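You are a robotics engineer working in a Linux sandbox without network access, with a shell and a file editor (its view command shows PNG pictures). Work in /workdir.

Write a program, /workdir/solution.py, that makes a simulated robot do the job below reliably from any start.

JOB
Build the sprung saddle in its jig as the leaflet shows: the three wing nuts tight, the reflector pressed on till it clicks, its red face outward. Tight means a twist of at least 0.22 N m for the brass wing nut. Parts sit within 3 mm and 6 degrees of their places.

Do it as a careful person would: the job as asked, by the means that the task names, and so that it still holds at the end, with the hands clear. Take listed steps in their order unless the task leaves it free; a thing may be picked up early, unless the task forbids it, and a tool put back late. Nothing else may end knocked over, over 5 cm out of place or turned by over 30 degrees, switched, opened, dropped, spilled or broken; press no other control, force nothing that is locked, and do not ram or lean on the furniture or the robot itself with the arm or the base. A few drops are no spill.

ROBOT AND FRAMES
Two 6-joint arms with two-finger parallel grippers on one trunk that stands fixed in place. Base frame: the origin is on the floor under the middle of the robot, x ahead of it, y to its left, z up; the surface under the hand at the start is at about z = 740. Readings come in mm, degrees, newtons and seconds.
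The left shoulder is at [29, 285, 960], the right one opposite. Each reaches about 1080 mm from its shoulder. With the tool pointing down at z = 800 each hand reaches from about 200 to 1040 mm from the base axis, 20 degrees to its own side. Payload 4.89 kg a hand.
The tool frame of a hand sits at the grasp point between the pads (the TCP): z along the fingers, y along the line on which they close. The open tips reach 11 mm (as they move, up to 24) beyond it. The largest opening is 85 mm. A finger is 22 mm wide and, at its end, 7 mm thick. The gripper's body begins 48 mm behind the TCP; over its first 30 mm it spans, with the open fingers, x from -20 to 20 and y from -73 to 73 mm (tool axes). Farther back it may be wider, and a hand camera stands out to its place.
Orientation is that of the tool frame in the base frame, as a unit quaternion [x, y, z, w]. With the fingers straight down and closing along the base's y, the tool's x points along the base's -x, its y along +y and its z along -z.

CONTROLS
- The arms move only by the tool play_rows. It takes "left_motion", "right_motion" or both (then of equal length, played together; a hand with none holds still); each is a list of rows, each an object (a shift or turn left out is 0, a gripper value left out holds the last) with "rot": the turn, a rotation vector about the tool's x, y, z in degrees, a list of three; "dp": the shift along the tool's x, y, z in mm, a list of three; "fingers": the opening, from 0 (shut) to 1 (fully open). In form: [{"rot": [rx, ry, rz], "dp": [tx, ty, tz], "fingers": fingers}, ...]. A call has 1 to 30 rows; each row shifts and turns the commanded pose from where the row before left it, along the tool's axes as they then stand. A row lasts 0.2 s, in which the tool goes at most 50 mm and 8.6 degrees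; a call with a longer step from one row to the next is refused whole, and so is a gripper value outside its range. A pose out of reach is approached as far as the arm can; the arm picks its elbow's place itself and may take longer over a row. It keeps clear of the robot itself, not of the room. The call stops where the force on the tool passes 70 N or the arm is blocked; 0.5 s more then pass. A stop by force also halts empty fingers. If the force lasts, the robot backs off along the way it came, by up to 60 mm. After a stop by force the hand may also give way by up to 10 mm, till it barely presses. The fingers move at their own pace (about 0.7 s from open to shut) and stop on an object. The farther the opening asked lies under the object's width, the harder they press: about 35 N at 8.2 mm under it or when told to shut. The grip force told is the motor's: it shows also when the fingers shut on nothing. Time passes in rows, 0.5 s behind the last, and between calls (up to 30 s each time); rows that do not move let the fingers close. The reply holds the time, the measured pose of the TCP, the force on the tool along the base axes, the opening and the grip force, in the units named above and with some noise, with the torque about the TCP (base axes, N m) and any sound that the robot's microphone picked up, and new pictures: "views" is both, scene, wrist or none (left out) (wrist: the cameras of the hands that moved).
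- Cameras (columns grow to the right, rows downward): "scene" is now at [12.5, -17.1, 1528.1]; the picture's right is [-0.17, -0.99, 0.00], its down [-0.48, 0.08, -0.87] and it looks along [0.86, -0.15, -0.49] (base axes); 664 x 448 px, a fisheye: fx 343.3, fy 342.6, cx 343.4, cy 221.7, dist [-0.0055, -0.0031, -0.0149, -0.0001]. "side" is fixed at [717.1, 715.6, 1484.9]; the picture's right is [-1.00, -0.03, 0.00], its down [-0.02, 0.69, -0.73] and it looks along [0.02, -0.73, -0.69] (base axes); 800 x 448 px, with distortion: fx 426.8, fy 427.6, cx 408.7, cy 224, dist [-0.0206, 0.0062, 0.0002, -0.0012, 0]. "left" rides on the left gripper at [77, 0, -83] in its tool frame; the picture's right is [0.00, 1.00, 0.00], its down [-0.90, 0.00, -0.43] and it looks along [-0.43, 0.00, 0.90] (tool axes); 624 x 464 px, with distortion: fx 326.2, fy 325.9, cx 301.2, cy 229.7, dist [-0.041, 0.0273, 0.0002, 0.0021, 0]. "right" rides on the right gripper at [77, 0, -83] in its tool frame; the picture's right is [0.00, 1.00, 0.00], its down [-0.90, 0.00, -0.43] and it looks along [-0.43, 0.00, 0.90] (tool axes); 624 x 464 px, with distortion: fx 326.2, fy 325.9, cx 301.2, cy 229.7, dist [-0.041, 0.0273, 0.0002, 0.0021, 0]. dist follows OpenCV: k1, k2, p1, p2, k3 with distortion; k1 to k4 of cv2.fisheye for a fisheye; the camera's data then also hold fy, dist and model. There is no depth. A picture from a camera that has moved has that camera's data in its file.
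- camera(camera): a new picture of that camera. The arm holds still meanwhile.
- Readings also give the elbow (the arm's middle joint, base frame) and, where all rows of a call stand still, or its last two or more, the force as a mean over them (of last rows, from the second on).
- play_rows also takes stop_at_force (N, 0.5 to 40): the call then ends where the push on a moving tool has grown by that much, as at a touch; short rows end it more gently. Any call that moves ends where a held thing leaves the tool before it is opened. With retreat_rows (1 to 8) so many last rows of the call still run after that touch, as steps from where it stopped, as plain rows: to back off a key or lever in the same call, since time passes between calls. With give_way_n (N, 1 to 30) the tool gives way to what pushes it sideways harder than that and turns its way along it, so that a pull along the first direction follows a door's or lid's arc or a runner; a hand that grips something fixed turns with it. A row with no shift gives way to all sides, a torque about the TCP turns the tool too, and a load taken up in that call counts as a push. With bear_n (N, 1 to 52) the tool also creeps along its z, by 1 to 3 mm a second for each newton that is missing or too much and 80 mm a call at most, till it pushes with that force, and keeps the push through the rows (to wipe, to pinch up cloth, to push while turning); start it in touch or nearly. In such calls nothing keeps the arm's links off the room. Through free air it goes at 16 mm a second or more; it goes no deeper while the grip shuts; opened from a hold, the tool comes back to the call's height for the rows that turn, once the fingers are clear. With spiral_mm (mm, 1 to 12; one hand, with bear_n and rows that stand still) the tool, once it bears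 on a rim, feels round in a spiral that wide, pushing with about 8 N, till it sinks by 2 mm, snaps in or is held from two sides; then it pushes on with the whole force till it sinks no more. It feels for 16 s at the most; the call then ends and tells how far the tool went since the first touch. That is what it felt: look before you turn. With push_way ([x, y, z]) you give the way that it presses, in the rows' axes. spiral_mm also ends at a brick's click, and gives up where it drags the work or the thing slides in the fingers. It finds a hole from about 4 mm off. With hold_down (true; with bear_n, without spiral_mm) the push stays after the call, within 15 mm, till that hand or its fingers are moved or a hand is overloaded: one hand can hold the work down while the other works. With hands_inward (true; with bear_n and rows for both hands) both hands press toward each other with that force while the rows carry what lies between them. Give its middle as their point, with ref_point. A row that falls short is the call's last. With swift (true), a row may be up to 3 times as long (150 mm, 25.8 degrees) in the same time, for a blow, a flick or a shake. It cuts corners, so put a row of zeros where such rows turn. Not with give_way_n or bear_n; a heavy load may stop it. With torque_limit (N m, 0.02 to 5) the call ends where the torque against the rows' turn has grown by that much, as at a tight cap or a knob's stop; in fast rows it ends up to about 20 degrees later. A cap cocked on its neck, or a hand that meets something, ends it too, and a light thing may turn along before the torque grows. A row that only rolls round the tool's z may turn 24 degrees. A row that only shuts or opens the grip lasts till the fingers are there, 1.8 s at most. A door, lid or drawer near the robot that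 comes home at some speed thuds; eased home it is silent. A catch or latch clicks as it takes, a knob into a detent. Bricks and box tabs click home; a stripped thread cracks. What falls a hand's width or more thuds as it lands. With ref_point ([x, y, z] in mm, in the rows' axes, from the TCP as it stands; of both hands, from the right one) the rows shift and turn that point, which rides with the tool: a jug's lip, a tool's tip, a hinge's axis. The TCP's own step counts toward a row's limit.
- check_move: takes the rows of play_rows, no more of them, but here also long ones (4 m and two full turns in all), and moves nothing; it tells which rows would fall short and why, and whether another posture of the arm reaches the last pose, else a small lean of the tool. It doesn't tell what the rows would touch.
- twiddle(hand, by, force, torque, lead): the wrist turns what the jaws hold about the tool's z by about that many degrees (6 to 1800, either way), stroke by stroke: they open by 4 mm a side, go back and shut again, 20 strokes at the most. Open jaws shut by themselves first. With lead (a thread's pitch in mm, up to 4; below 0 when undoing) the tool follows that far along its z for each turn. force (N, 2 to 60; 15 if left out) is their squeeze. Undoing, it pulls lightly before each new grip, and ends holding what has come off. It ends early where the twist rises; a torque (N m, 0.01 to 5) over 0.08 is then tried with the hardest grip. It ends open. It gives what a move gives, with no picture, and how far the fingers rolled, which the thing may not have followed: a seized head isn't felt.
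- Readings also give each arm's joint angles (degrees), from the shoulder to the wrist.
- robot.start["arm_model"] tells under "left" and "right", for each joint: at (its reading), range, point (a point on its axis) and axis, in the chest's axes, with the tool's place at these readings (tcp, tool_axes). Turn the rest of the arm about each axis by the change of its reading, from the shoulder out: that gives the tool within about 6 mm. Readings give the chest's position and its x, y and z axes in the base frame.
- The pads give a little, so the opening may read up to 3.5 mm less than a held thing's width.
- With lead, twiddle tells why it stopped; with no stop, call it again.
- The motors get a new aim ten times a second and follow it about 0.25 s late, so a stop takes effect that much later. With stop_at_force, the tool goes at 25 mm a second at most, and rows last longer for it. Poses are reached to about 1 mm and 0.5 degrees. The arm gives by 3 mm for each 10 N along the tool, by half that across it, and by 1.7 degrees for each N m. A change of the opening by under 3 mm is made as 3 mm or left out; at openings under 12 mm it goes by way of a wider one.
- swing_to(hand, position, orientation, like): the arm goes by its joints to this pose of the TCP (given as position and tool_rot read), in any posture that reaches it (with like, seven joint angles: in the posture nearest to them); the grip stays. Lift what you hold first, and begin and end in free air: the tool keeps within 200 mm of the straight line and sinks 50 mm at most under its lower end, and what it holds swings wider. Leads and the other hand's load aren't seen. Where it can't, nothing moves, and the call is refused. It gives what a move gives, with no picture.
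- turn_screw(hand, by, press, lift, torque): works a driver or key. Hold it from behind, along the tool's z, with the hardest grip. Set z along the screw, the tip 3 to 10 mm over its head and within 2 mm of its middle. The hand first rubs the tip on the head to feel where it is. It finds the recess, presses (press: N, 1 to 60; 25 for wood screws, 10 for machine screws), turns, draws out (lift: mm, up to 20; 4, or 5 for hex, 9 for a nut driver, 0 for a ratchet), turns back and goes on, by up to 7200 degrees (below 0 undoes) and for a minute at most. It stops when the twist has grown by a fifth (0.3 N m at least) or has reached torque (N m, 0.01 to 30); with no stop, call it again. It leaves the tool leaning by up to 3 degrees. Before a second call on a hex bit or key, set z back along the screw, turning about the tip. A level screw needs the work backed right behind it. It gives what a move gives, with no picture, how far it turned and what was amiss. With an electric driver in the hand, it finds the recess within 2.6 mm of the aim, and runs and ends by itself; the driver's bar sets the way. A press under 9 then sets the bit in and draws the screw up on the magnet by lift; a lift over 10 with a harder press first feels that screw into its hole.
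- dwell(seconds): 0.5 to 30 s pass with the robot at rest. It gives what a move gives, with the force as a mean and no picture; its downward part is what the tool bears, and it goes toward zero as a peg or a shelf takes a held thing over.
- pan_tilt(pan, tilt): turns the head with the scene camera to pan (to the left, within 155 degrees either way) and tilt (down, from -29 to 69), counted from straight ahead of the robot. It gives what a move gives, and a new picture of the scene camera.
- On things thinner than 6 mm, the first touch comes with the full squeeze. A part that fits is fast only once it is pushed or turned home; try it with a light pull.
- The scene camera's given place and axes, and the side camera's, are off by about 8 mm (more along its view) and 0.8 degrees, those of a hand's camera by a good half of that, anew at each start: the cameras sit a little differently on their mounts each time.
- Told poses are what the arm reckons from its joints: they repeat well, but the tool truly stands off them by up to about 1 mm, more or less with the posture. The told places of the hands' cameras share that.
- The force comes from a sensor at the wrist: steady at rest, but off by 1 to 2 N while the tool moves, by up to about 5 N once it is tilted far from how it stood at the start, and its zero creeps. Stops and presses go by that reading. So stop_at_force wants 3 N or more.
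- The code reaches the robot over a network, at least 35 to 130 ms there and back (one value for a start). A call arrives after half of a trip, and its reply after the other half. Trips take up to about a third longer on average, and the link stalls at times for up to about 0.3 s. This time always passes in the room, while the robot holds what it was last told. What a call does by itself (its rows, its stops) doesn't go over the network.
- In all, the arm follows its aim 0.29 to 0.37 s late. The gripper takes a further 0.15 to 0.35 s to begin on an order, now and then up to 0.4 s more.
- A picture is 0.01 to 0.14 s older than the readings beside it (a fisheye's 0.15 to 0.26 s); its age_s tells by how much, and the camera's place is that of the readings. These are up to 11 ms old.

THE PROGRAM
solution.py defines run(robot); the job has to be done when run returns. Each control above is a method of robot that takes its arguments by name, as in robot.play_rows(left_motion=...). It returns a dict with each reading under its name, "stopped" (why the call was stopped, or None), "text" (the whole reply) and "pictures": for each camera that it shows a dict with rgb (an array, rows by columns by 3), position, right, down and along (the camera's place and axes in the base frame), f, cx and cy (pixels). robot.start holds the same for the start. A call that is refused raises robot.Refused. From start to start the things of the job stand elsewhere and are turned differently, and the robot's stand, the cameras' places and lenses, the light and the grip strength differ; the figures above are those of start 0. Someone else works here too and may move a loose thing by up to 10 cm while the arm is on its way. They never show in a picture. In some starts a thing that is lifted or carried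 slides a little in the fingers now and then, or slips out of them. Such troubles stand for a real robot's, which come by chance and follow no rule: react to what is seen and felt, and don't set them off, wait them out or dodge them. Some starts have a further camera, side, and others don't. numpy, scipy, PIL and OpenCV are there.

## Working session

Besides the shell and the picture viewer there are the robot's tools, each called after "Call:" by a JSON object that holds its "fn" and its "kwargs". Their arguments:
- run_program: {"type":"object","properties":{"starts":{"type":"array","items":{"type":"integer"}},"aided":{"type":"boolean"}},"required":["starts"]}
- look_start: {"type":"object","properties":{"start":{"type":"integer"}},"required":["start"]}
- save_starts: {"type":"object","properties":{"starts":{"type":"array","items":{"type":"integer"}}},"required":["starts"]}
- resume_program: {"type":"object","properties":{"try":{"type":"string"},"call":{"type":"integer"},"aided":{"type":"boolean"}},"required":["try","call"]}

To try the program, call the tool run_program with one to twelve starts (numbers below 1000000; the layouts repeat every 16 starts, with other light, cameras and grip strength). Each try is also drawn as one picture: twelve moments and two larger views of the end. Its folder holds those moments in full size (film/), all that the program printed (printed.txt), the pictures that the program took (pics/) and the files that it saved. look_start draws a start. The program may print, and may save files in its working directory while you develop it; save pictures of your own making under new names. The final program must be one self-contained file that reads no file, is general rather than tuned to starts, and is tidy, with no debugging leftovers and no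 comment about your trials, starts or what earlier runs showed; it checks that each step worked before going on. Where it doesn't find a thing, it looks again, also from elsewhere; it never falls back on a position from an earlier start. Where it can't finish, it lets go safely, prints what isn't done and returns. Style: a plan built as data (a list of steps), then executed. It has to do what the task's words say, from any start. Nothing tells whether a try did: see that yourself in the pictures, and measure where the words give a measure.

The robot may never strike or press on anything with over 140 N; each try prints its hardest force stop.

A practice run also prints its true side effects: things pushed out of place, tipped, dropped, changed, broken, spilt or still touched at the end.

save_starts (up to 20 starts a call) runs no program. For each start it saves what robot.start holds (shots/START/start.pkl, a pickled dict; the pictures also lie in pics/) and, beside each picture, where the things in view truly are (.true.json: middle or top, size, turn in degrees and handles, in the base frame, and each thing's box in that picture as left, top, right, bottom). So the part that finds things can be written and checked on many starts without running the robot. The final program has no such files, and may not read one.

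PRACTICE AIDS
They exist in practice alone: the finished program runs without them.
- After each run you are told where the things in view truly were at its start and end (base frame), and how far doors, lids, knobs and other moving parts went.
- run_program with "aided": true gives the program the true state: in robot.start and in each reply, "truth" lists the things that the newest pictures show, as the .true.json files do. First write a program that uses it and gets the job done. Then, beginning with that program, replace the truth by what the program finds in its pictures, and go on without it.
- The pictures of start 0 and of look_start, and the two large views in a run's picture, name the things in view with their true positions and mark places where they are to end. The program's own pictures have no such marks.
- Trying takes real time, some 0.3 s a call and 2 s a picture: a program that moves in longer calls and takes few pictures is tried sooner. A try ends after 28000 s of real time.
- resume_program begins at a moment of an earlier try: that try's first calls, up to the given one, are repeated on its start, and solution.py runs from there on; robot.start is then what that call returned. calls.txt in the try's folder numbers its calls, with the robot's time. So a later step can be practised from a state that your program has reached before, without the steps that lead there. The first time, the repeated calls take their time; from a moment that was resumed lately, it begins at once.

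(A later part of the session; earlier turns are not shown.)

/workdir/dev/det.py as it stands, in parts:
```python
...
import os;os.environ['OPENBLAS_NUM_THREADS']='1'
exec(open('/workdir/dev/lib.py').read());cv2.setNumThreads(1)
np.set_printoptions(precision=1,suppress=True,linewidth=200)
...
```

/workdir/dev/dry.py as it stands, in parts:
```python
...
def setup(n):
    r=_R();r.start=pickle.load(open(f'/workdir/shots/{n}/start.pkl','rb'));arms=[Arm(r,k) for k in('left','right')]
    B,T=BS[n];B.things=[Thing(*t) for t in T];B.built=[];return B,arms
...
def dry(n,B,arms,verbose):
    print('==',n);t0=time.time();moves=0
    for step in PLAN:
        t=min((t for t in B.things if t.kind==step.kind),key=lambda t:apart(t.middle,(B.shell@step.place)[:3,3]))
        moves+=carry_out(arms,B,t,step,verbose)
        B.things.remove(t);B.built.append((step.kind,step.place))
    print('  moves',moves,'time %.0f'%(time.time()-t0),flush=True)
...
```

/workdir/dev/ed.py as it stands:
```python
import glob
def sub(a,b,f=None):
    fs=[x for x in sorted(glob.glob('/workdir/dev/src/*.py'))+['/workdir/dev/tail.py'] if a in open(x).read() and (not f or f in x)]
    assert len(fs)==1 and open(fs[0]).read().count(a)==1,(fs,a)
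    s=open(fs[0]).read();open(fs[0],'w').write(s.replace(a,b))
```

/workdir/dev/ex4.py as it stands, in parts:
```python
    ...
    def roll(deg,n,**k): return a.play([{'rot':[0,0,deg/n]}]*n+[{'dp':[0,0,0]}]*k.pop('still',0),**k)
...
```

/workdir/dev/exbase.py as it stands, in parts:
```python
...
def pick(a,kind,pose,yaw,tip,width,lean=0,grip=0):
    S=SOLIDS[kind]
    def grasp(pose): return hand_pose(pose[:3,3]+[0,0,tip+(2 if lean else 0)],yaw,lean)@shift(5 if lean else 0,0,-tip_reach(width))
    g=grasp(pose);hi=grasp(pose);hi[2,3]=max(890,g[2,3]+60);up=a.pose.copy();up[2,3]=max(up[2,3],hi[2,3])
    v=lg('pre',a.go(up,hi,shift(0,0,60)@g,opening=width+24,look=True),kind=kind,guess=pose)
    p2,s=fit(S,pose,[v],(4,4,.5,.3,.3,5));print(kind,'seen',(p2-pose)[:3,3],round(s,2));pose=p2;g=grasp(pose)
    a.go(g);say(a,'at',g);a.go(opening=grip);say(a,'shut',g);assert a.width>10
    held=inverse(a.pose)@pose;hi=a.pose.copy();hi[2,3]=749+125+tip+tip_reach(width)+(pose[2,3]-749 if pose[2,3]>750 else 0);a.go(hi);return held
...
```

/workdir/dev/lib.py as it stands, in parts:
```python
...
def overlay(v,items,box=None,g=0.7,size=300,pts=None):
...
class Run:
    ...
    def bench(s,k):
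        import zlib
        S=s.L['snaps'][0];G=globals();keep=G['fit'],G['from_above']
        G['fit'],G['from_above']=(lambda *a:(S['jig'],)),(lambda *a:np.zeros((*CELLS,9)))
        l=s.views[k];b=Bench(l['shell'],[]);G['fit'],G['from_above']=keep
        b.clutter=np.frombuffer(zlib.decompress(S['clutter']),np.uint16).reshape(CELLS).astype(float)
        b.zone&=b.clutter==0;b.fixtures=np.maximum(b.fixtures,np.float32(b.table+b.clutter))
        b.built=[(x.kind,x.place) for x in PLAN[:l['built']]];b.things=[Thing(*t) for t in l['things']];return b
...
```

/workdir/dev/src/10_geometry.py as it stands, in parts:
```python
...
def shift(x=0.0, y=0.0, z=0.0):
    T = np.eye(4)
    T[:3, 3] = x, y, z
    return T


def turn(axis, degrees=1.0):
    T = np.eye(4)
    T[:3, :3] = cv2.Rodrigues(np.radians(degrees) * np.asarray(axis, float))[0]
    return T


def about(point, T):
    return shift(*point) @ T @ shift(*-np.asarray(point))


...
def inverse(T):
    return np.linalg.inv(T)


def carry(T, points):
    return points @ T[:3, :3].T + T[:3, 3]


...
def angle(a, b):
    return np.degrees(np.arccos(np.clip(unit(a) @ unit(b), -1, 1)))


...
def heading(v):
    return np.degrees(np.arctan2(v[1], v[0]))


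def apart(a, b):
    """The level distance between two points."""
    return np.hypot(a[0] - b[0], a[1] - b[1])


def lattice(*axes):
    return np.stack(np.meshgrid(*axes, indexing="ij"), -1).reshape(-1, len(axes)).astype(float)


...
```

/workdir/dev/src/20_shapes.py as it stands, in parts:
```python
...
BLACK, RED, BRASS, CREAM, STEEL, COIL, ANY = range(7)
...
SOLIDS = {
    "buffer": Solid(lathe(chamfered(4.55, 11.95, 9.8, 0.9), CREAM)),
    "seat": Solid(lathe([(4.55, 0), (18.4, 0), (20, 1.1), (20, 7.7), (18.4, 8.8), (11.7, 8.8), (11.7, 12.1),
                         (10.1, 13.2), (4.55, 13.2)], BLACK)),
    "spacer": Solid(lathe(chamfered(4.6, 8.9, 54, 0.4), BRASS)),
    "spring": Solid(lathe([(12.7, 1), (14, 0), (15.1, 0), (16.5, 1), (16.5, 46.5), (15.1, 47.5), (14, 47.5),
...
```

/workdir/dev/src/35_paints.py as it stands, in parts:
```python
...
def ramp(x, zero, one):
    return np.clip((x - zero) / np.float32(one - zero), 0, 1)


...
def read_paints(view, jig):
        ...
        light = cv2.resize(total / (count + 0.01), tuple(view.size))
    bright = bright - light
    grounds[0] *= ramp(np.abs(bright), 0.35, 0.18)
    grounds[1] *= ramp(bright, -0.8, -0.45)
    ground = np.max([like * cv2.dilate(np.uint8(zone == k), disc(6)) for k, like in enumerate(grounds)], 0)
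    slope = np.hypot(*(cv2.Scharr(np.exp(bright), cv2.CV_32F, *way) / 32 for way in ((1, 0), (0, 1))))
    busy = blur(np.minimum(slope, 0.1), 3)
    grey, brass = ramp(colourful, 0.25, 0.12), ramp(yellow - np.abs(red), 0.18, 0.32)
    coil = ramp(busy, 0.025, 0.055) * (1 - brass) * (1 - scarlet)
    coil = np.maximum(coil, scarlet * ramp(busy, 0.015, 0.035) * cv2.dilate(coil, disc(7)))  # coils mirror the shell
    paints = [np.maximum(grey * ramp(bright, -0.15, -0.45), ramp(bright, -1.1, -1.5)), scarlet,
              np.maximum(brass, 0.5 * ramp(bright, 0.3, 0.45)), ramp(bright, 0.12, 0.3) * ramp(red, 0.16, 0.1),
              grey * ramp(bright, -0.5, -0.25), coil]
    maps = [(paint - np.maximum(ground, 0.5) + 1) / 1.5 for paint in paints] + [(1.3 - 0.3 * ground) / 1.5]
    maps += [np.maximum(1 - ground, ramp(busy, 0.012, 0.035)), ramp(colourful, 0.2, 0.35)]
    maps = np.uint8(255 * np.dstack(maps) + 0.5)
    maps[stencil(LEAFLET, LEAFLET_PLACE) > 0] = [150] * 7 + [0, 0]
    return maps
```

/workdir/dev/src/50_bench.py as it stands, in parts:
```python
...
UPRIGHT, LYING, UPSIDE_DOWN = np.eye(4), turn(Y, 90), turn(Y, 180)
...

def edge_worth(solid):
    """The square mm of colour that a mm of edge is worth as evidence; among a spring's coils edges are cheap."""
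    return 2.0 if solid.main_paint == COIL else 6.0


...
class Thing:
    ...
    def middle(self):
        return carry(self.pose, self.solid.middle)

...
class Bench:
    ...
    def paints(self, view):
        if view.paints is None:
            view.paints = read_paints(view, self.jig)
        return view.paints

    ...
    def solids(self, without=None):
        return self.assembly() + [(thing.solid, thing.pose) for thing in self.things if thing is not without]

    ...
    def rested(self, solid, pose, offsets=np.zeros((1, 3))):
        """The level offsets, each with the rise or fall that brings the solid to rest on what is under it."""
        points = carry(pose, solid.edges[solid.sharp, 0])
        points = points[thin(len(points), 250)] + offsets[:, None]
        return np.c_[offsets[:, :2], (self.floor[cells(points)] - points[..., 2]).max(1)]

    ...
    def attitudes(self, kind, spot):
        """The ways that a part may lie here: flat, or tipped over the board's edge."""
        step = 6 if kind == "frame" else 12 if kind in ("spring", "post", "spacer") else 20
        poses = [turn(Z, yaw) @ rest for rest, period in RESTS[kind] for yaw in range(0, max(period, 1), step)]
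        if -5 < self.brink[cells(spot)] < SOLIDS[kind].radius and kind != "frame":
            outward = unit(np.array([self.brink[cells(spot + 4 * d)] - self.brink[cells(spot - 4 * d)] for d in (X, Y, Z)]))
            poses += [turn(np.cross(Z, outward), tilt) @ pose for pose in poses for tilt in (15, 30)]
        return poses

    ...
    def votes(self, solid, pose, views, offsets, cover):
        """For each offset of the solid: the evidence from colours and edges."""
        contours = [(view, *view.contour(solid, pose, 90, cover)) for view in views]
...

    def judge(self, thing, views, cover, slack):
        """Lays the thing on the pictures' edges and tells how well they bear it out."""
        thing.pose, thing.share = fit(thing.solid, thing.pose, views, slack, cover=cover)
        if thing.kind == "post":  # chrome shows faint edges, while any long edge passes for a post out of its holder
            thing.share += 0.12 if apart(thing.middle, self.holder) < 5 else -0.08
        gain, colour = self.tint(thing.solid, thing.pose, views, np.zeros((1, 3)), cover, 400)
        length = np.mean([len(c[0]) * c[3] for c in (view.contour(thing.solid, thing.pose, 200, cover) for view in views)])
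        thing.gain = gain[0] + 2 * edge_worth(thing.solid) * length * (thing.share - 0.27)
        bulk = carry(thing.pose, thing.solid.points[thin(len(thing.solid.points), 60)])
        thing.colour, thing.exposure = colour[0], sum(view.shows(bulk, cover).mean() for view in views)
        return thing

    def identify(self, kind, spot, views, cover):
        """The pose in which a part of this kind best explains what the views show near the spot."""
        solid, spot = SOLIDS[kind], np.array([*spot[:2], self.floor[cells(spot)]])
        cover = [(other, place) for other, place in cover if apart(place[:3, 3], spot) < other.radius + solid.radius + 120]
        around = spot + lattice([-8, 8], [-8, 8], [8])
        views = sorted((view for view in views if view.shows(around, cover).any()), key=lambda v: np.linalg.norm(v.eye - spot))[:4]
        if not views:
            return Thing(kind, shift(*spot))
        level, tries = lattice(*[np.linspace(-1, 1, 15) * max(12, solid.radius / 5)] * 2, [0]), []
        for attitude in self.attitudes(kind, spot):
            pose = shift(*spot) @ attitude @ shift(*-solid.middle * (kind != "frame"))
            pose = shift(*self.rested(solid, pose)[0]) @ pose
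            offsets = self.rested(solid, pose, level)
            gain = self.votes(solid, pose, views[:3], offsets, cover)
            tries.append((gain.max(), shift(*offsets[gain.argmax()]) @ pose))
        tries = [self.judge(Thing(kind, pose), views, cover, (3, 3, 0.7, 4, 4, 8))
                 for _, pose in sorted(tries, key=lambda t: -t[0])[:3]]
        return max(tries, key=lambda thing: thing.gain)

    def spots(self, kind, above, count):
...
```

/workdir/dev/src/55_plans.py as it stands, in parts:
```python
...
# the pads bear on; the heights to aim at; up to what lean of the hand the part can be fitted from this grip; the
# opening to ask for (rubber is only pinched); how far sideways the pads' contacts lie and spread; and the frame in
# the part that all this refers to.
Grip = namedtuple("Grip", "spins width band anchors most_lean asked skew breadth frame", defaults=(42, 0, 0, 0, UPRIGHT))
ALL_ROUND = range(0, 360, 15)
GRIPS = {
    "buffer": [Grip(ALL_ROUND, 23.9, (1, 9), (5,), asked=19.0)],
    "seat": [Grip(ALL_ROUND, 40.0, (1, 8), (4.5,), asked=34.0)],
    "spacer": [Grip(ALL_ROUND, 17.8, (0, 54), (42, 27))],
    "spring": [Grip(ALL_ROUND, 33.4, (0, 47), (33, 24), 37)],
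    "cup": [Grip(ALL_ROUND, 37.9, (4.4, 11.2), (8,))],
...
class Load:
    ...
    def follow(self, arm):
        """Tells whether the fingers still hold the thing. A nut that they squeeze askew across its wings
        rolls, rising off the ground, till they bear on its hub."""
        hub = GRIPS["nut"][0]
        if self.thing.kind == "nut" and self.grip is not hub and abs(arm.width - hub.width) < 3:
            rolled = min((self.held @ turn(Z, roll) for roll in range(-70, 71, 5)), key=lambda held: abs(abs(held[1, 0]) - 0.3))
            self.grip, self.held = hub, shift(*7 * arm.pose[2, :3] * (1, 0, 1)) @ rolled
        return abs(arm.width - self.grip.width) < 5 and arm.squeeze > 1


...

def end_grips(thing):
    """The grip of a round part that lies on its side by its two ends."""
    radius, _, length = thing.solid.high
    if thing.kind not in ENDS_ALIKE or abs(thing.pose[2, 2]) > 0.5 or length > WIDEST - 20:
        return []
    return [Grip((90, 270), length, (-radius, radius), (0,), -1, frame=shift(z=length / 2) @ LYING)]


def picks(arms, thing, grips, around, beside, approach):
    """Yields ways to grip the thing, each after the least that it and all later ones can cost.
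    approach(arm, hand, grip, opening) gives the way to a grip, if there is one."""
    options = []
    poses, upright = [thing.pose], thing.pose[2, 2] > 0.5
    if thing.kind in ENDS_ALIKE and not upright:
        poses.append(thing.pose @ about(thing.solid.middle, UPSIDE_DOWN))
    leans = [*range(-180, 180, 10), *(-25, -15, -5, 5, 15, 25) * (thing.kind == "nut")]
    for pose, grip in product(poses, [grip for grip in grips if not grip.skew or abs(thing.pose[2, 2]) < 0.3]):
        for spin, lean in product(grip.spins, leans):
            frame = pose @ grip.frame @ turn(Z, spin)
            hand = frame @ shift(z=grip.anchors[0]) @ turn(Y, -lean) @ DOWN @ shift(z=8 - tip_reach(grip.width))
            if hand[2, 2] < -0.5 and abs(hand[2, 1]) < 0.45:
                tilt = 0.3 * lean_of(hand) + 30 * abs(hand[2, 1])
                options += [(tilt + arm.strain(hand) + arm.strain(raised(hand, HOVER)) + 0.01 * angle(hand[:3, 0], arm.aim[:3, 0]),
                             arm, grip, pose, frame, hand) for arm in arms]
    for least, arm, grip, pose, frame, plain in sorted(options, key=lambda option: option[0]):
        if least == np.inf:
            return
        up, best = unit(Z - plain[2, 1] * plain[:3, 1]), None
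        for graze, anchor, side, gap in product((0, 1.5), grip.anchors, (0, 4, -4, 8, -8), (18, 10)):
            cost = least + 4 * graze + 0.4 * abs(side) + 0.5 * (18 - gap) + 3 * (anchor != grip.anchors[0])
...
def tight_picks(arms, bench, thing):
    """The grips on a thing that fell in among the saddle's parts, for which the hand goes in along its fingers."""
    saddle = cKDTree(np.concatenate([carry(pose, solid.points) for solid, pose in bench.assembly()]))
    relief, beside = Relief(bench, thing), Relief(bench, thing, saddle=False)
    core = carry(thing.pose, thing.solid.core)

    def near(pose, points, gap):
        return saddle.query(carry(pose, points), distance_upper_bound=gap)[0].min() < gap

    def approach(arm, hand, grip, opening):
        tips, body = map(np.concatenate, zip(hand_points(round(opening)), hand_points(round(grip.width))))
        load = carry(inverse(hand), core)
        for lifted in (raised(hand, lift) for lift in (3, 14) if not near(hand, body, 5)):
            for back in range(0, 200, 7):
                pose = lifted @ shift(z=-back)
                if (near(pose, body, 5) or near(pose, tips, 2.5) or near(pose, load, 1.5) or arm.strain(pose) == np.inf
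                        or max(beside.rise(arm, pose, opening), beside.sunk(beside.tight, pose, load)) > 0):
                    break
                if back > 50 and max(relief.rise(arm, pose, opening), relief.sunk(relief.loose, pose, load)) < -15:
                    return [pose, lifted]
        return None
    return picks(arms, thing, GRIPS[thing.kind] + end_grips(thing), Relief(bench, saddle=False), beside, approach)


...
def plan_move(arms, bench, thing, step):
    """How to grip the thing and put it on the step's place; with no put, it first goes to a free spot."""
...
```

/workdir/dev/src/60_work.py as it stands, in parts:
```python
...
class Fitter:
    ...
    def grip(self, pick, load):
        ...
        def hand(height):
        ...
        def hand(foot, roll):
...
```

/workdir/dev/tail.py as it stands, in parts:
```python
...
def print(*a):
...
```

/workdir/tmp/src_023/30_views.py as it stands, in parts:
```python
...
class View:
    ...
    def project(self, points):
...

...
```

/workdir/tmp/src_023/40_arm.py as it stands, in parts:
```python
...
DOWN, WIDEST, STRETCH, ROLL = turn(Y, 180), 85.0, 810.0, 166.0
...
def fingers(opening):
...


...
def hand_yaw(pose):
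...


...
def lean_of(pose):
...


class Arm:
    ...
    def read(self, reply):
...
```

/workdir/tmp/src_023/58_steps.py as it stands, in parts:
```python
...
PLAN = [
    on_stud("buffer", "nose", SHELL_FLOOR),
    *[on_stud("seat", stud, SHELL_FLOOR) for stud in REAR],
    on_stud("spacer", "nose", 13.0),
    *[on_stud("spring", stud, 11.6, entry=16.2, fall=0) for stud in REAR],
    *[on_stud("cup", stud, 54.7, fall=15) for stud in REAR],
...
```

View /workdir/tmp/a.png

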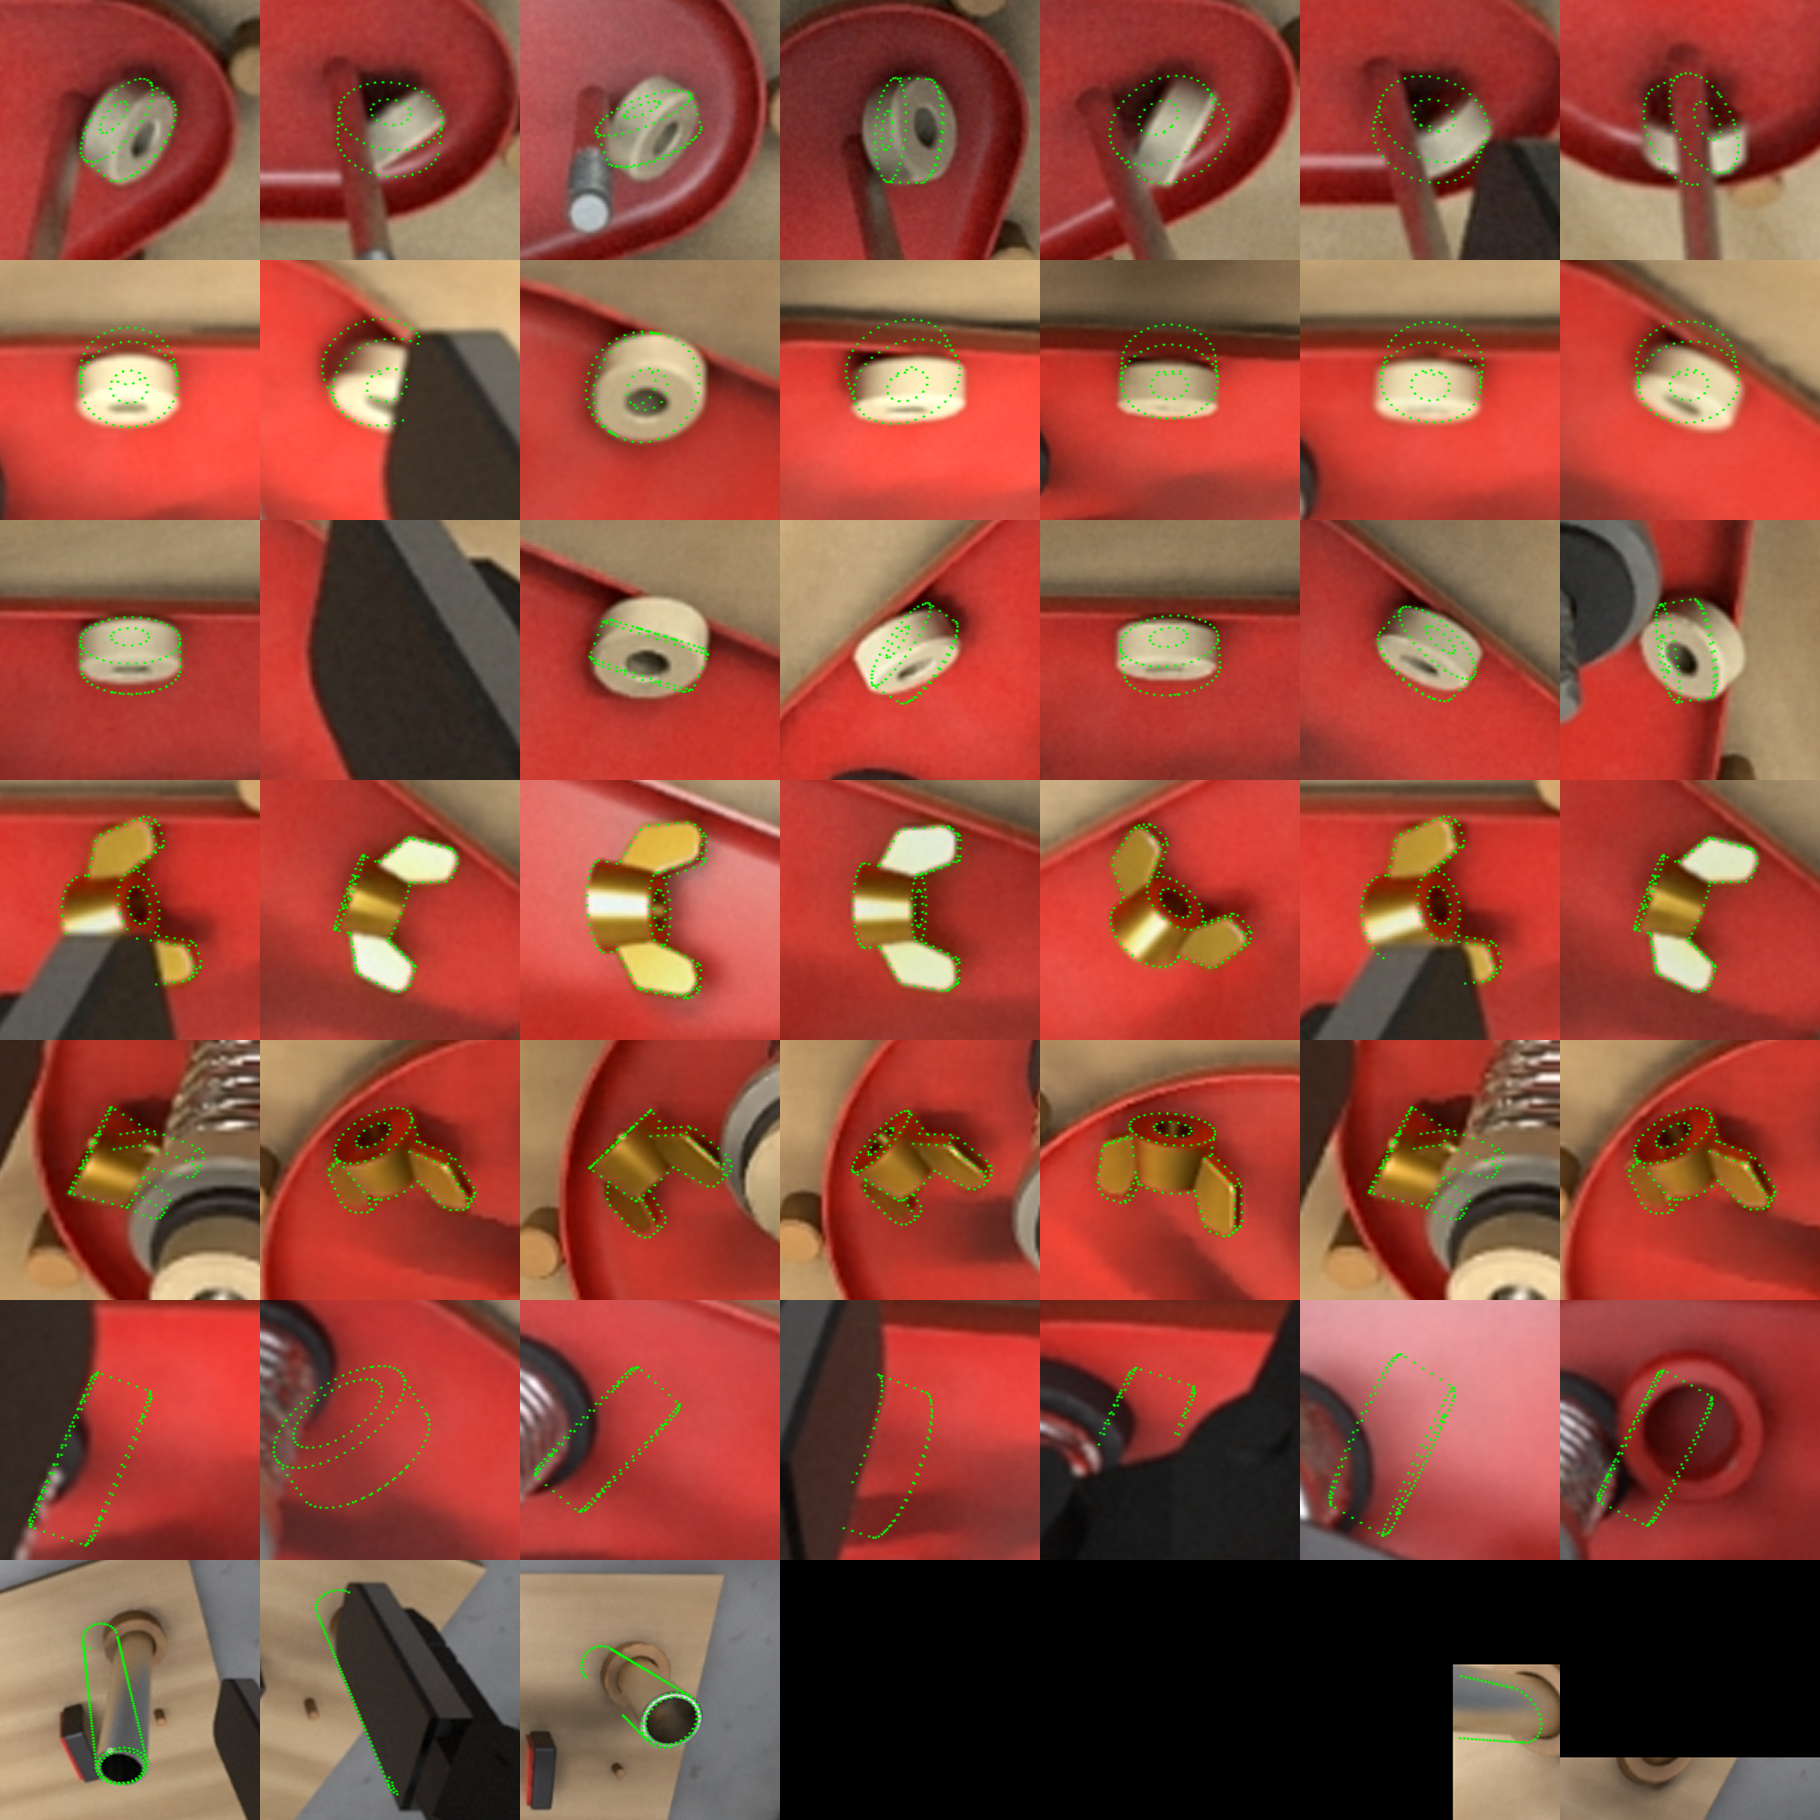

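```bash
cd /workdir && cat > tmp/e.py <<'EOF'
exec(open('dev/ed.py').read())
sub('''        level, tries = lattice(*[np.linspace(-1, 1, 15) * max(12, solid.radius / 5)] * 2, [0]), []
        for attitude in self.attitudes(kind, spot):
            pose = shift(*spot) @ attitude @ shift(*-solid.middle * (kind != "frame"))
            pose = shift(*self.rested(solid, pose)[0]) @ pose
            offsets = self.rested(solid, pose, level)
            gain = self.votes(solid, pose, views[:3], offsets, cover)
            tries.append((gain.max(), shift(*offsets[gain.argmax()]) @ pose))
        tries = [self.judge(Thing(kind, pose), views, cover, (3, 3, 0.7, 4, 4, 8))
                 for _, pose in sorted(tries, key=lambda t: -t[0])[:3]]
        return max(tries, key=lambda thing: thing.gain)
''','''        centred = shift(*-solid.middle * (kind != "frame"))
        flat = self.best_pose(kind, [shift(*spot) @ attitude @ centred for attitude in self.attitudes(kind, spot)], views, cover)
        if flat.share > 0.5 or flat.gain < -300 or flat.colour < -0.4:
            return flat
        leans = [turn(carry(turn(Z, way), X), tilt) for way in range(0, 360, 30) for tilt in (10, 30, 50)]
        leaning = self.best_pose(kind, [about(flat.middle, lean) @ flat.pose for lean in leans], views, cover)
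        self.judge(leaning, views, cover, (3, 3, 2, 8, 8, 8))
        return leaning if leaning.share > max(0.45, flat.share + 0.1) and leaning.gain > flat.gain else flat
''')
sub('''    def identify(self, kind, spot, views, cover):''','''    def best_pose(self, kind, poses, views, cover):
        """The thing that the views bear out best when a part is set down in these poses and pushed about."""
        solid, tries = SOLIDS[kind], []
        level = lattice(*[np.linspace(-1, 1, 15) * max(12, solid.radius / 5)] * 2, [0])
        for pose in poses:
            pose = shift(*self.rested(solid, pose)[0]) @ pose
            offsets = self.rested(solid, pose, level)
            gain = self.votes(solid, pose, views[:3], offsets, cover)
            tries.append((gain.max(), shift(*offsets[gain.argmax()]) @ pose))
        tries = [self.judge(Thing(kind, pose), views, cover, (3, 3, 0.7, 4, 4, 8))
                 for _, pose in sorted(tries, key=lambda t: -t[0])[:3]]
        return max(tries, key=lambda thing: thing.gain)

    def identify(self, kind, spot, views, cover):''')
a=open('dev/src/55_plans.py').read();i=a.index('def end_grips');j=a.index('def picks(')
sub(a[i:j],'''def rough_grips(thing):
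    """Yields level grips all round a thing as it lies, in which it may turn till it jams between the fingers."""
    for yaw in range(0, 180, 15):
        frame = turn(Z, heading(thing.pose[:3, 2]) + yaw)
        points = carry(inverse(frame) @ thing.pose, thing.solid.points)
        (_, width, height), middle = np.ptp(points, axis=0), (points.min(0) + points.max(0)) / 2
        if width < WIDEST - 20:
            yield Grip((0, 180), width, (-height / 4, height / 4), (0,), -1, slack=width - 2.5,
                       frame=inverse(thing.pose) @ frame @ shift(*middle))


''')
sub("GRIPS[thing.kind] + end_grips(thing)","[*GRIPS[thing.kind], *rough_grips(thing)]")
sub('''# opening to ask for (rubber is only pinched); how far sideways the pads' contacts lie and spread; and the frame in
# the part that all this refers to.
Grip = namedtuple("Grip", "spins width band anchors most_lean asked skew breadth frame", defaults=(42, 0, 0, 0, UPRIGHT))
''','''# opening to ask for (rubber is only pinched); how far sideways the pads' contacts lie and spread; by how much the
# width may turn out otherwise; and the frame in the part that all this refers to.
Grip = namedtuple("Grip", "spins width band anchors most_lean asked skew breadth slack frame",
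                  defaults=(42, 0, 0, 0, 5, UPRIGHT))
''')
sub("abs(arm.width - self.grip.width) < 5 and","abs(arm.width - self.grip.width) < self.grip.slack and")
sub('self.thing.kind == "nut" and self.grip is not hub and','self.thing.kind == "nut" and self.grip.breadth and')
sub("tilt = 0.3 * lean_of(hand) + 30 * abs(hand[2, 1])","tilt = 0.3 * lean_of(hand) + 30 * abs(hand[2, 1]) + 0.5 * (grip.slack - 5)")
EOF
python tmp/e.py
cat > tmp/c.py <<'EOF'
exec(open('/workdir/dev/dry.py').read().split("if __name__")[0])
np.set_printoptions(precision=1,suppress=True,linewidth=200)
def d(t): return f"{t.kind} {t.middle.round()} tilt {angle(t.pose[:3,2],Z):.0f} s {t.share:.2f} g {t.gain:.0f} c {t.colour:.2f} e {t.exposure:.1f}"
CASES=[('025_start44',24,'buffer',(835,204,764)),('025_start36',118,'buffer',(769,2,763)),('025_start40',107,'buffer',(772,15,764)),('025_start38',117,'nut',(796,35,761)),('025_start42',122,'nut',(808,-7,761)),('025_start41',216,'collar',(783,-19,763)),('025_start41',155,'post',(735,355,803)),('023_start43',58,'spring',(871,-164,768)),('023_start39',215,'nut',(802,-138,759))]
rows=[]
for r,k,kind,spot in CASES:
    R=Run(r);B=R.bench(k);V=[R[j] for j in range(k,k+3)];t0=time.time()
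    t=B.identify(kind,np.array(spot,float),V,B.solids());print(r,d(t),'%.1fs'%(time.time()-t0))
    ims=[]
    for v in V:
        c=v.project(np.array([spot],float))[0];h=326*(70 if kind=='post' else 32)/np.linalg.norm(v.eye-spot)
        ims.append(overlay(v,[(t.solid,t.pose)],box=(*c,h),size=220,g=0.9))
    rows.append(np.vstack(ims))
    if 'p' in sys.argv[1:]:
        B.things.append(t);arms=setup(int(r.split('start')[1])%16)[1];step=PLAN[len(B.built)];t0=time.time();m=plan_move(arms,B,t,step)
        print('    ',step.name,'%.0fs'%(time.time()-t0),m.pick and (f'cost {m.cost:.0f} {m.pick.arm.name} w {m.pick.grip.width:.0f} slack {m.pick.grip.slack:.0f} lean {lean_of(m.pick.hand):.0f} yaw {hand_yaw(m.pick.hand):.0f}',[w[:3,3] for w in m.pick.way],m.pick.hand[:3,3],bool(m.put)),flush=True)
cv2.imwrite('tmp/a.png',np.hstack(rows)[...,::-1])
EOF
python tmp/c.py p
```

```text
025_start44 buffer [835. 204. 764.] tilt 93 s 0.32 g 15 c -0.24 e 2.7 0.9s
     buffer on the nose stud 17s ('cost 93 left w 25 slack 22 lean 30 yaw 52', [array([854.7, 229.1, 841. ]), array([837.4, 207.1, 792.5])], array([837.4, 207.1, 789.5]), False)
025_start36 buffer [769.   1. 763.] tilt 37 s 0.76 g 916 c 0.08 e 2.7 1.4s
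     buffer on the rear left stud 2s ('cost 80 left w 24 slack 5 lean 23 yaw -23', [array([766.4,   2.3, 841.5])], array([766.4,   2.3, 786.5]), False)
025_start40 buffer [772.  15. 765.] tilt 138 s 0.78 g 1050 c 0.00 e 2.0 0.9s
     buffer on the rear left stud 2s ('cost 81 left w 24 slack 5 lean 8 yaw -22', [array([777.1,  12.4, 840. ])], array([777.1,  12.4, 785. ]), False)
025_start38 nut [796.  35. 760.] tilt 90 s 0.55 g 868 c 0.12 e 2.9 1.5s
     nut on the nose stud 10s ('cost 149 left w 22 slack 20 lean 25 yaw -3', [array([769.1,  36.4, 831.5]), array([792.7,  35.2, 780.7])], array([792.7,  35.2, 777.7]), False)
025_start42 nut [809.  -6. 760.] tilt 88 s 0.52 g 702 c 0.10 e 2.8 1.4s
     nut on the rear left stud 7s ('cost 177 right w 36 slack 34 lean 30 yaw 71', [array([801.2, -36. , 831.6]), array([810.2,  -9.5, 783.1])], array([810.2,  -9.5, 780.1]), False)
025_start41 collar [782. -19. 762.] tilt 14 s 0.50 g 684 c -0.01 e 2.7 1.5s
     collar on the socket 27s ('cost 55 right w 34 slack 5 lean 53 yaw 136', [array([745.5,  30.6, 815.5]), array([772.4,  -5.1, 781.7])], array([772.4,  -5.1, 778.7]), True)
025_start41 post [732. 347. 758.] tilt 90 s 0.08 g -723 c 0.09 e 2.0 0.4s
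     post in the socket 2s ('cost 39 left w 22 slack 5 lean 50 yaw -1', [array([684.2, 347.8, 827.8])], array([684.2, 347.8, 772.8]), True)
023_start43 spring [ 872. -163.  768.] tilt 87 s 0.30 g 307 c 0.23 e 2.7 1.3s
     spring on the rear left stud 18s ('cost 153 right w 55 slack 53 lean 0 yaw 13', [array([ 872.3, -162.6,  839. ]), array([ 872.3, -162.6,  783. ])], array([ 872.3, -162.6,  780. ]), False)
023_start39 nut [ 802. -138.  759.] tilt 1 s 0.62 g 1279 c 0.36 e 3.0 1.2s
     nut on the rear left stud 4s ('cost 73 right w 20 slack 17 lean 5 yaw 48', [array([ 801.2, -139.1,  855.1]), array([ 797.9, -142.7,  799.4])], array([ 797.9, -142.7,  785.4]), False)
```

```bash
cd /workdir && cat > tmp/e.py <<'EOF'
exec(open('dev/ed.py').read())
a=open('dev/src/55_plans.py').read();i=a.index('def rough_grips');j=a.index('def picks(')
sub(a[i:j],'''def rough_grips(thing):
    """Yields level grips on a thing as it lies, across where it is narrower than nearby; it may turn in them."""
    frames = [turn(Z, heading(thing.pose[:3, 2]) + yaw) for yaw in range(0, 180, 15)]
    clouds = [carry(inverse(frame) @ thing.pose, thing.solid.points) for frame in frames]
    widths = np.ptp(clouds, axis=1)[:, 1]
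    for frame, cloud, width, nearby in zip(frames, clouds, widths, np.minimum(np.roll(widths, 1), np.roll(widths, -1))):
        low, high = cloud.min(0), cloud.max(0)
        if width < min(nearby + 2.5, WIDEST - 20):
            yield Grip((0, 180), width, np.array([-1, 1]) * (high - low)[2] / 4, (0,), -1, slack=width - 2.5,
                       frame=inverse(thing.pose) @ frame @ shift(*(low + high) / 2))


''')
sub('''        step = 6 if kind == "frame"''','''        if kind == "post" and apart(spot, self.holder) < 1:
            return [UPRIGHT]
        step = 6 if kind == "frame"''')
sub("flat.gain < -300 or","flat.gain < -15 * solid.radius or")
EOF
python tmp/e.py; python tmp/c.py p; cat > tmp/c2.py <<'EOF'
exec(open('/workdir/dev/lib.py').read())
R=Run('025_start44');B=R.bench(24);spot=np.array([835,204,764.]);ims=[]
for k in (24,25,26,27):
    v=R[k];c=v.project(spot[None])[0].astype(int);P=B.paints(v);cr=lambda a:cv2.resize(a[c[1]-50:c[1]+50,c[0]-50:c[0]+50],(300,300),interpolation=cv2.INTER_NEAREST)
    ims.append(np.vstack([cr(v.rgb),cr(np.repeat(P[...,CREAM,None],3,2))]));print(v.rgb[c[1],c[0]],v.rgb[c[1]-45,c[0]])
cv2.imwrite('tmp/b.png',np.hstack(ims)[...,::-1])
EOF
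python tmp/c2.py
```

```text
025_start44 buffer [835. 204. 764.] tilt 93 s 0.32 g 15 c -0.24 e 2.7 1.1s
     buffer on the nose stud 8s ('cost 93 left w 25 slack 22 lean 30 yaw 52', [array([854.7, 229.1, 841. ]), array([837.4, 207.1, 792.5])], array([837.4, 207.1, 789.5]), False)
025_start36 buffer [769.   1. 763.] tilt 37 s 0.76 g 916 c 0.08 e 2.7 1.2s
     buffer on the rear left stud 2s ('cost 80 left w 24 slack 5 lean 23 yaw -23', [array([766.4,   2.3, 841.5])], array([766.4,   2.3, 786.5]), False)
025_start40 buffer [772.  15. 765.] tilt 138 s 0.78 g 1050 c 0.00 e 2.0 0.7s
     buffer on the rear left stud 2s ('cost 81 left w 24 slack 5 lean 8 yaw -22', [array([777.1,  12.4, 840. ])], array([777.1,  12.4, 785. ]), False)
025_start38 nut [796.  35. 760.] tilt 90 s 0.55 g 868 c 0.12 e 2.9 1.4s
     nut on the nose stud 5s ('cost 149 left w 22 slack 20 lean 25 yaw -3', [array([769.1,  36.4, 831.5]), array([792.7,  35.2, 780.7])], array([792.7,  35.2, 777.7]), False)
025_start42 nut [809.  -6. 760.] tilt 88 s 0.52 g 702 c 0.10 e 2.8 1.2s
     nut on the rear left stud 6s ('cost 177 right w 36 slack 34 lean 30 yaw 71', [array([801.2, -36. , 831.6]), array([810.2,  -9.5, 783.1])], array([810.2,  -9.5, 780.1]), False)
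025_start41 collar [782. -19. 762.] tilt 14 s 0.50 g 684 c -0.01 e 2.7 1.4s
     collar on the socket 25s ('cost 55 right w 34 slack 5 lean 53 yaw 136', [array([745.5,  30.6, 815.5]), array([772.4,  -5.1, 781.7])], array([772.4,  -5.1, 778.7]), True)
025_start41 post [742. 353. 800.] tilt 0 s 0.06 g -887 c 0.12 e 2.0 0.2s
     post in the socket 0s ('cost 7 left w 22 slack 5 lean 10 yaw -0', [array([739.5, 352.7, 906.4])], array([739.5, 352.7, 851.4]), True)
023_start43 spring [ 872. -163.  768.] tilt 87 s 0.30 g 307 c 0.23 e 2.7 1.2s
     spring on the rear left stud 7s ('cost 156 right w 49 slack 47 lean 0 yaw -32', [array([ 872.3, -162.6,  840.2]), array([ 872.3, -162.6,  784.2])], array([ 872.3, -162.6,  781.2]), False)
023_start39 nut [ 802. -138.  759.] tilt 1 s 0.62 g 1279 c 0.36 e 3.0 1.3s
     nut on the rear left stud 3s ('cost 73 right w 20 slack 17 lean 5 yaw 48', [array([ 801.2, -139.1,  855.1]), array([ 797.9, -142.7,  799.4])], array([ 797.9, -142.7,  785.4]), False)
[157 149 124] [84 72 58]
[165 160 139] [149  50  46]
[185 176 151] [149  75  76]
[112 102  81] [93 24 20]
```

View /workdir/tmp/b.png

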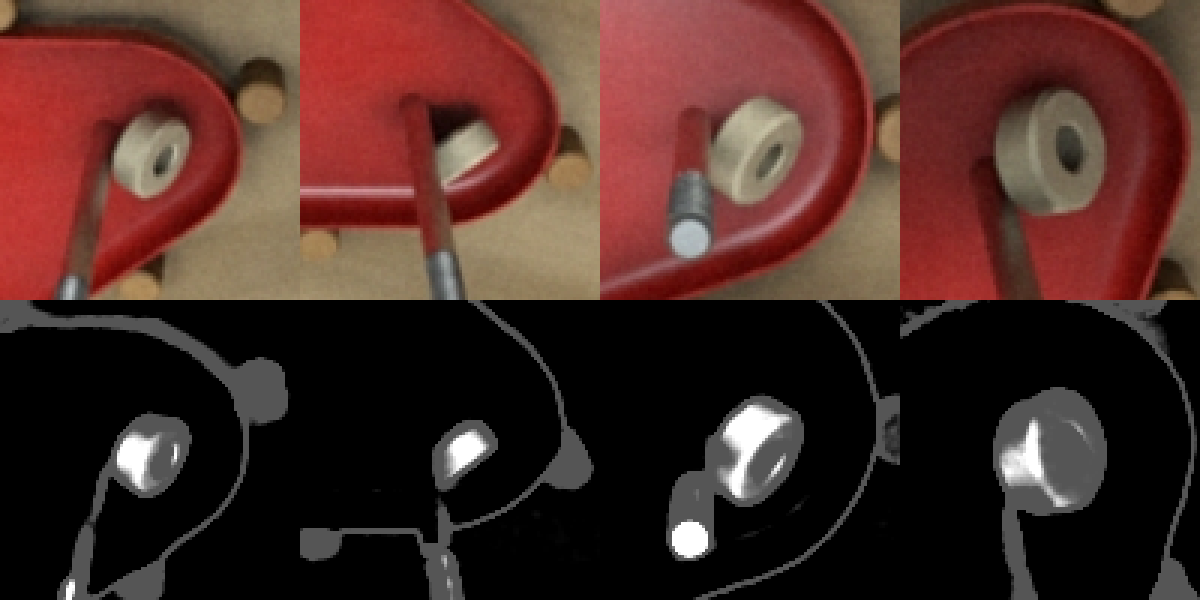

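View /workdir/tmp/a.png

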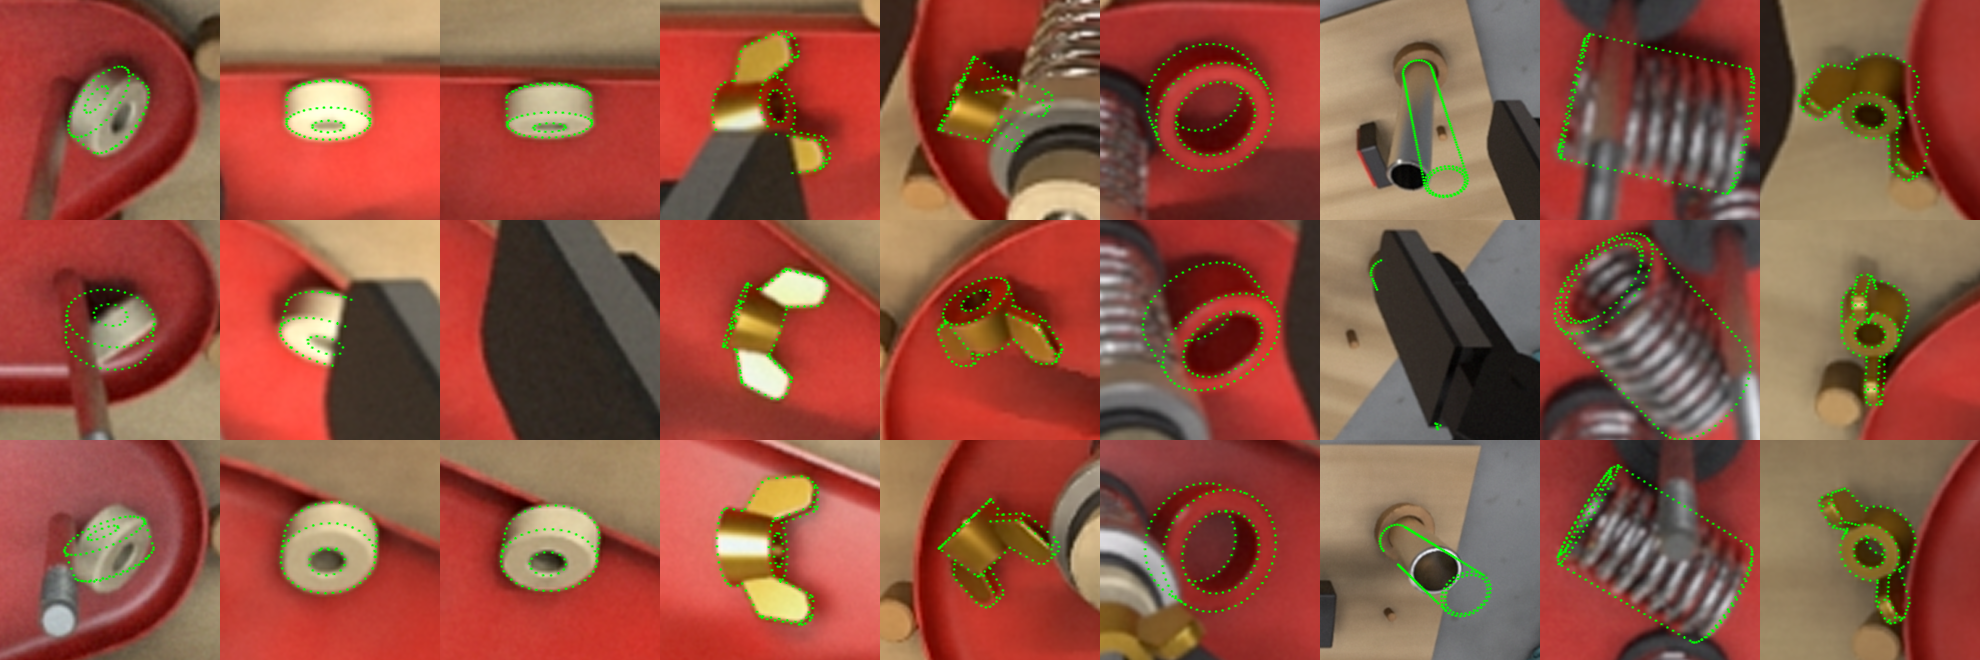

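```bash
cd /workdir && cat > tmp/e.py <<'EOF'
exec(open('dev/ed.py').read())
sub('''        if kind == "post" and apart(spot, self.holder) < 1:
            return [UPRIGHT]
''','''        if kind == "post" and apart(spot, self.holder) < 15:
            return [UPRIGHT, *leanings(5, 10)]
''')
sub('''"""The ways that a part may lie here: flat, or tipped over the board's edge."""''','''"""The ways that a part may lie here: flat, tipped over the board's edge, or leaning in its holder."""''')
sub('''        leans = [turn(carry(turn(Z, way), X), tilt) for way in range(0, 360, 30) for tilt in (10, 30, 50)]
        leaning = self.best_pose(kind, [about(flat.middle, lean) @ flat.pose for lean in leans], views, cover)
''','''        poses = [about(flat.middle, lean) @ flat.pose for lean in leanings(10, 30, 50)]
        if kind in ("buffer", "collar") and abs(flat.pose[2, 2]) < 0.7:
            poses += [shift(*flat.middle) @ lean @ centred for lean in leanings(30, 50)]
        leaning = self.best_pose(kind, poses, views, cover)
''')
sub('''def edge_worth(''','''def leanings(*tilts):
    return [turn(carry(turn(Z, way), X), tilt) for way in range(0, 360, 30) for tilt in tilts]


def edge_worth(''')
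sub("0.12 if apart(thing.middle, self.holder) < 5 else","0.12 if apart(thing.pose[:3, 3], self.holder) < 5 else")
sub('''ramp(bright, 0.12, 0.3) * ramp(red, 0.16, 0.1),
''','''cream,
''')
sub('''    coil = ramp(busy, 0.025''','''    cream = ramp(red, 0.16, 0.1) * np.maximum(ramp(bright, 0.12, 0.3), 0.7 * (zone == 2) * ramp(bright, -0.5, -0.3))
    coil = ramp(busy, 0.025''')
EOF
python tmp/e.py; python tmp/c.py p | head -14; grep -n "cream" -B1 -A4 dev/src/35_paints.py
```

```text
025_start44 buffer [834. 204. 765.] tilt 53 s 0.73 g 831 c -0.02 e 2.8 1.2s
     buffer on the nose stud 1s ('cost 38 left w 24 slack 5 lean 53 yaw 63', [array([840.2, 215.8, 838. ])], array([840.2, 215.8, 783. ]), True)
025_start36 buffer [769.   1. 763.] tilt 37 s 0.76 g 928 c 0.12 e 2.7 1.1s
     buffer on the rear left stud 2s ('cost 80 left w 24 slack 5 lean 23 yaw -23', [array([766.4,   2.3, 841.5])], array([766.4,   2.3, 786.5]), False)
025_start40 buffer [772.  15. 765.] tilt 42 s 0.79 g 1054 c 0.03 e 2.0 1.0s
     buffer on the rear left stud 1s ('cost 80 left w 24 slack 5 lean 8 yaw -22', [array([777.2,  12.3, 843.1])], array([777.2,  12.3, 788.1]), False)
025_start38 nut [796.  35. 760.] tilt 90 s 0.55 g 868 c 0.12 e 2.9 1.4s
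     nut on the nose stud 5s ('cost 149 left w 22 slack 20 lean 25 yaw -3', [array([769.1,  36.4, 831.5]), array([792.7,  35.2, 780.7])], array([792.7,  35.2, 777.7]), False)
025_start42 nut [809.  -6. 760.] tilt 88 s 0.52 g 702 c 0.10 e 2.8 1.4s
     nut on the rear left stud 6s ('cost 177 right w 36 slack 34 lean 30 yaw 71', [array([801.2, -36. , 831.6]), array([810.2,  -9.5, 783.1])], array([810.2,  -9.5, 780.1]), False)
025_start41 collar [782. -19. 762.] tilt 14 s 0.50 g 684 c -0.01 e 2.7 1.6s
     collar on the socket 26s ('cost 55 right w 34 slack 5 lean 53 yaw 136', [array([745.5,  30.6, 815.5]), array([772.4,  -5.1, 781.7])], array([772.4,  -5.1, 778.7]), True)
025_start41 post [732. 346. 801.] tilt 12 s 0.61 g 1498 c 0.21 e 2.0 0.4s
     post in the socket 0s ('cost 10 left w 22 slack 5 lean 2 yaw -93', [array([731.8, 338.9, 907. ])], array([731.8, 338.9, 852. ]), True)
44-    grey, brass = ramp(colourful, 0.25, 0.12), ramp(yellow - np.abs(red), 0.18, 0.32)
45:    cream = ramp(red, 0.16, 0.1) * np.maximum(ramp(bright, 0.12, 0.3), 0.7 * (zone == 2) * ramp(bright, -0.5, -0.3))
46-    coil = ramp(busy, 0.025, 0.055) * (1 - brass) * (1 - scarlet)
47-    coil = np.maximum(coil, scarlet * ramp(busy, 0.015, 0.035) * cv2.dilate(coil, disc(7)))  # coils mirror the shell
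48-    paints = [np.maximum(grey * ramp(bright, -0.15, -0.45), ramp(bright, -1.1, -1.5)), scarlet,
49:              np.maximum(brass, 0.5 * ramp(bright, 0.3, 0.45)), cream,
50-              grey * ramp(bright, -0.5, -0.25), coil]
51-    maps = [(paint - np.maximum(ground, 0.5) + 1) / 1.5 for paint in paints] + [(1.3 - 0.3 * ground) / 1.5]
52-    maps += [np.maximum(1 - ground, ramp(busy, 0.012, 0.035)), ramp(colourful, 0.2, 0.35)]
53-    maps = np.uint8(255 * np.dstack(maps) + 0.5)Traceback (most recent call last):
  File "/workdir/tmp/c.py", line 16, in <module>
    print('    ',step.name,'%.0fs'%(time.time()-t0),m.pick and (f'cost {m.cost:.0f} {m.pick.arm.name} w {m.pick.grip.width:.0f} slack {m.pick.grip.slack:.0f} lean {lean_of(m.pick.hand):.0f} yaw {hand_yaw(m.pick.hand):.0f}',[w[:3,3] for w in m.pick.way],m.pick.hand[:3,3],bool(m.put)),flush=True)
    ~~~~~^^^^^^^^^^^^^^^^^^^^^^^^^^^^^^^^^^^^^^^^^^^^^^^^^^^^^^^^^^^^^^^^^^^^^^^^^^^^^^^^^^^^^^^^^^^^^^^^^^^^^^^^^^^^^^^^^^^^^^^^^^^^^^^^^^^^^^^^^^^^^^^^^^^^^^^^^^^^^^^^^^^^^^^^^^^^^^^^^^^^^^^^^^^^^^^^^^^^^^^^^^^^^^^^^^^^^^^^^^^^^^^^^^^^^^^^^^^^^^^^^^^^^^^^^^^^^^^^^^^^^^^^^^^^^^^^^^^^^^^^^^^^^^
BrokenPipeError: [Errno 32] Broken pipe
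Exception ignored on flushing sys.stdout:
BrokenPipeError: [Errno 32] Broken pipe
```

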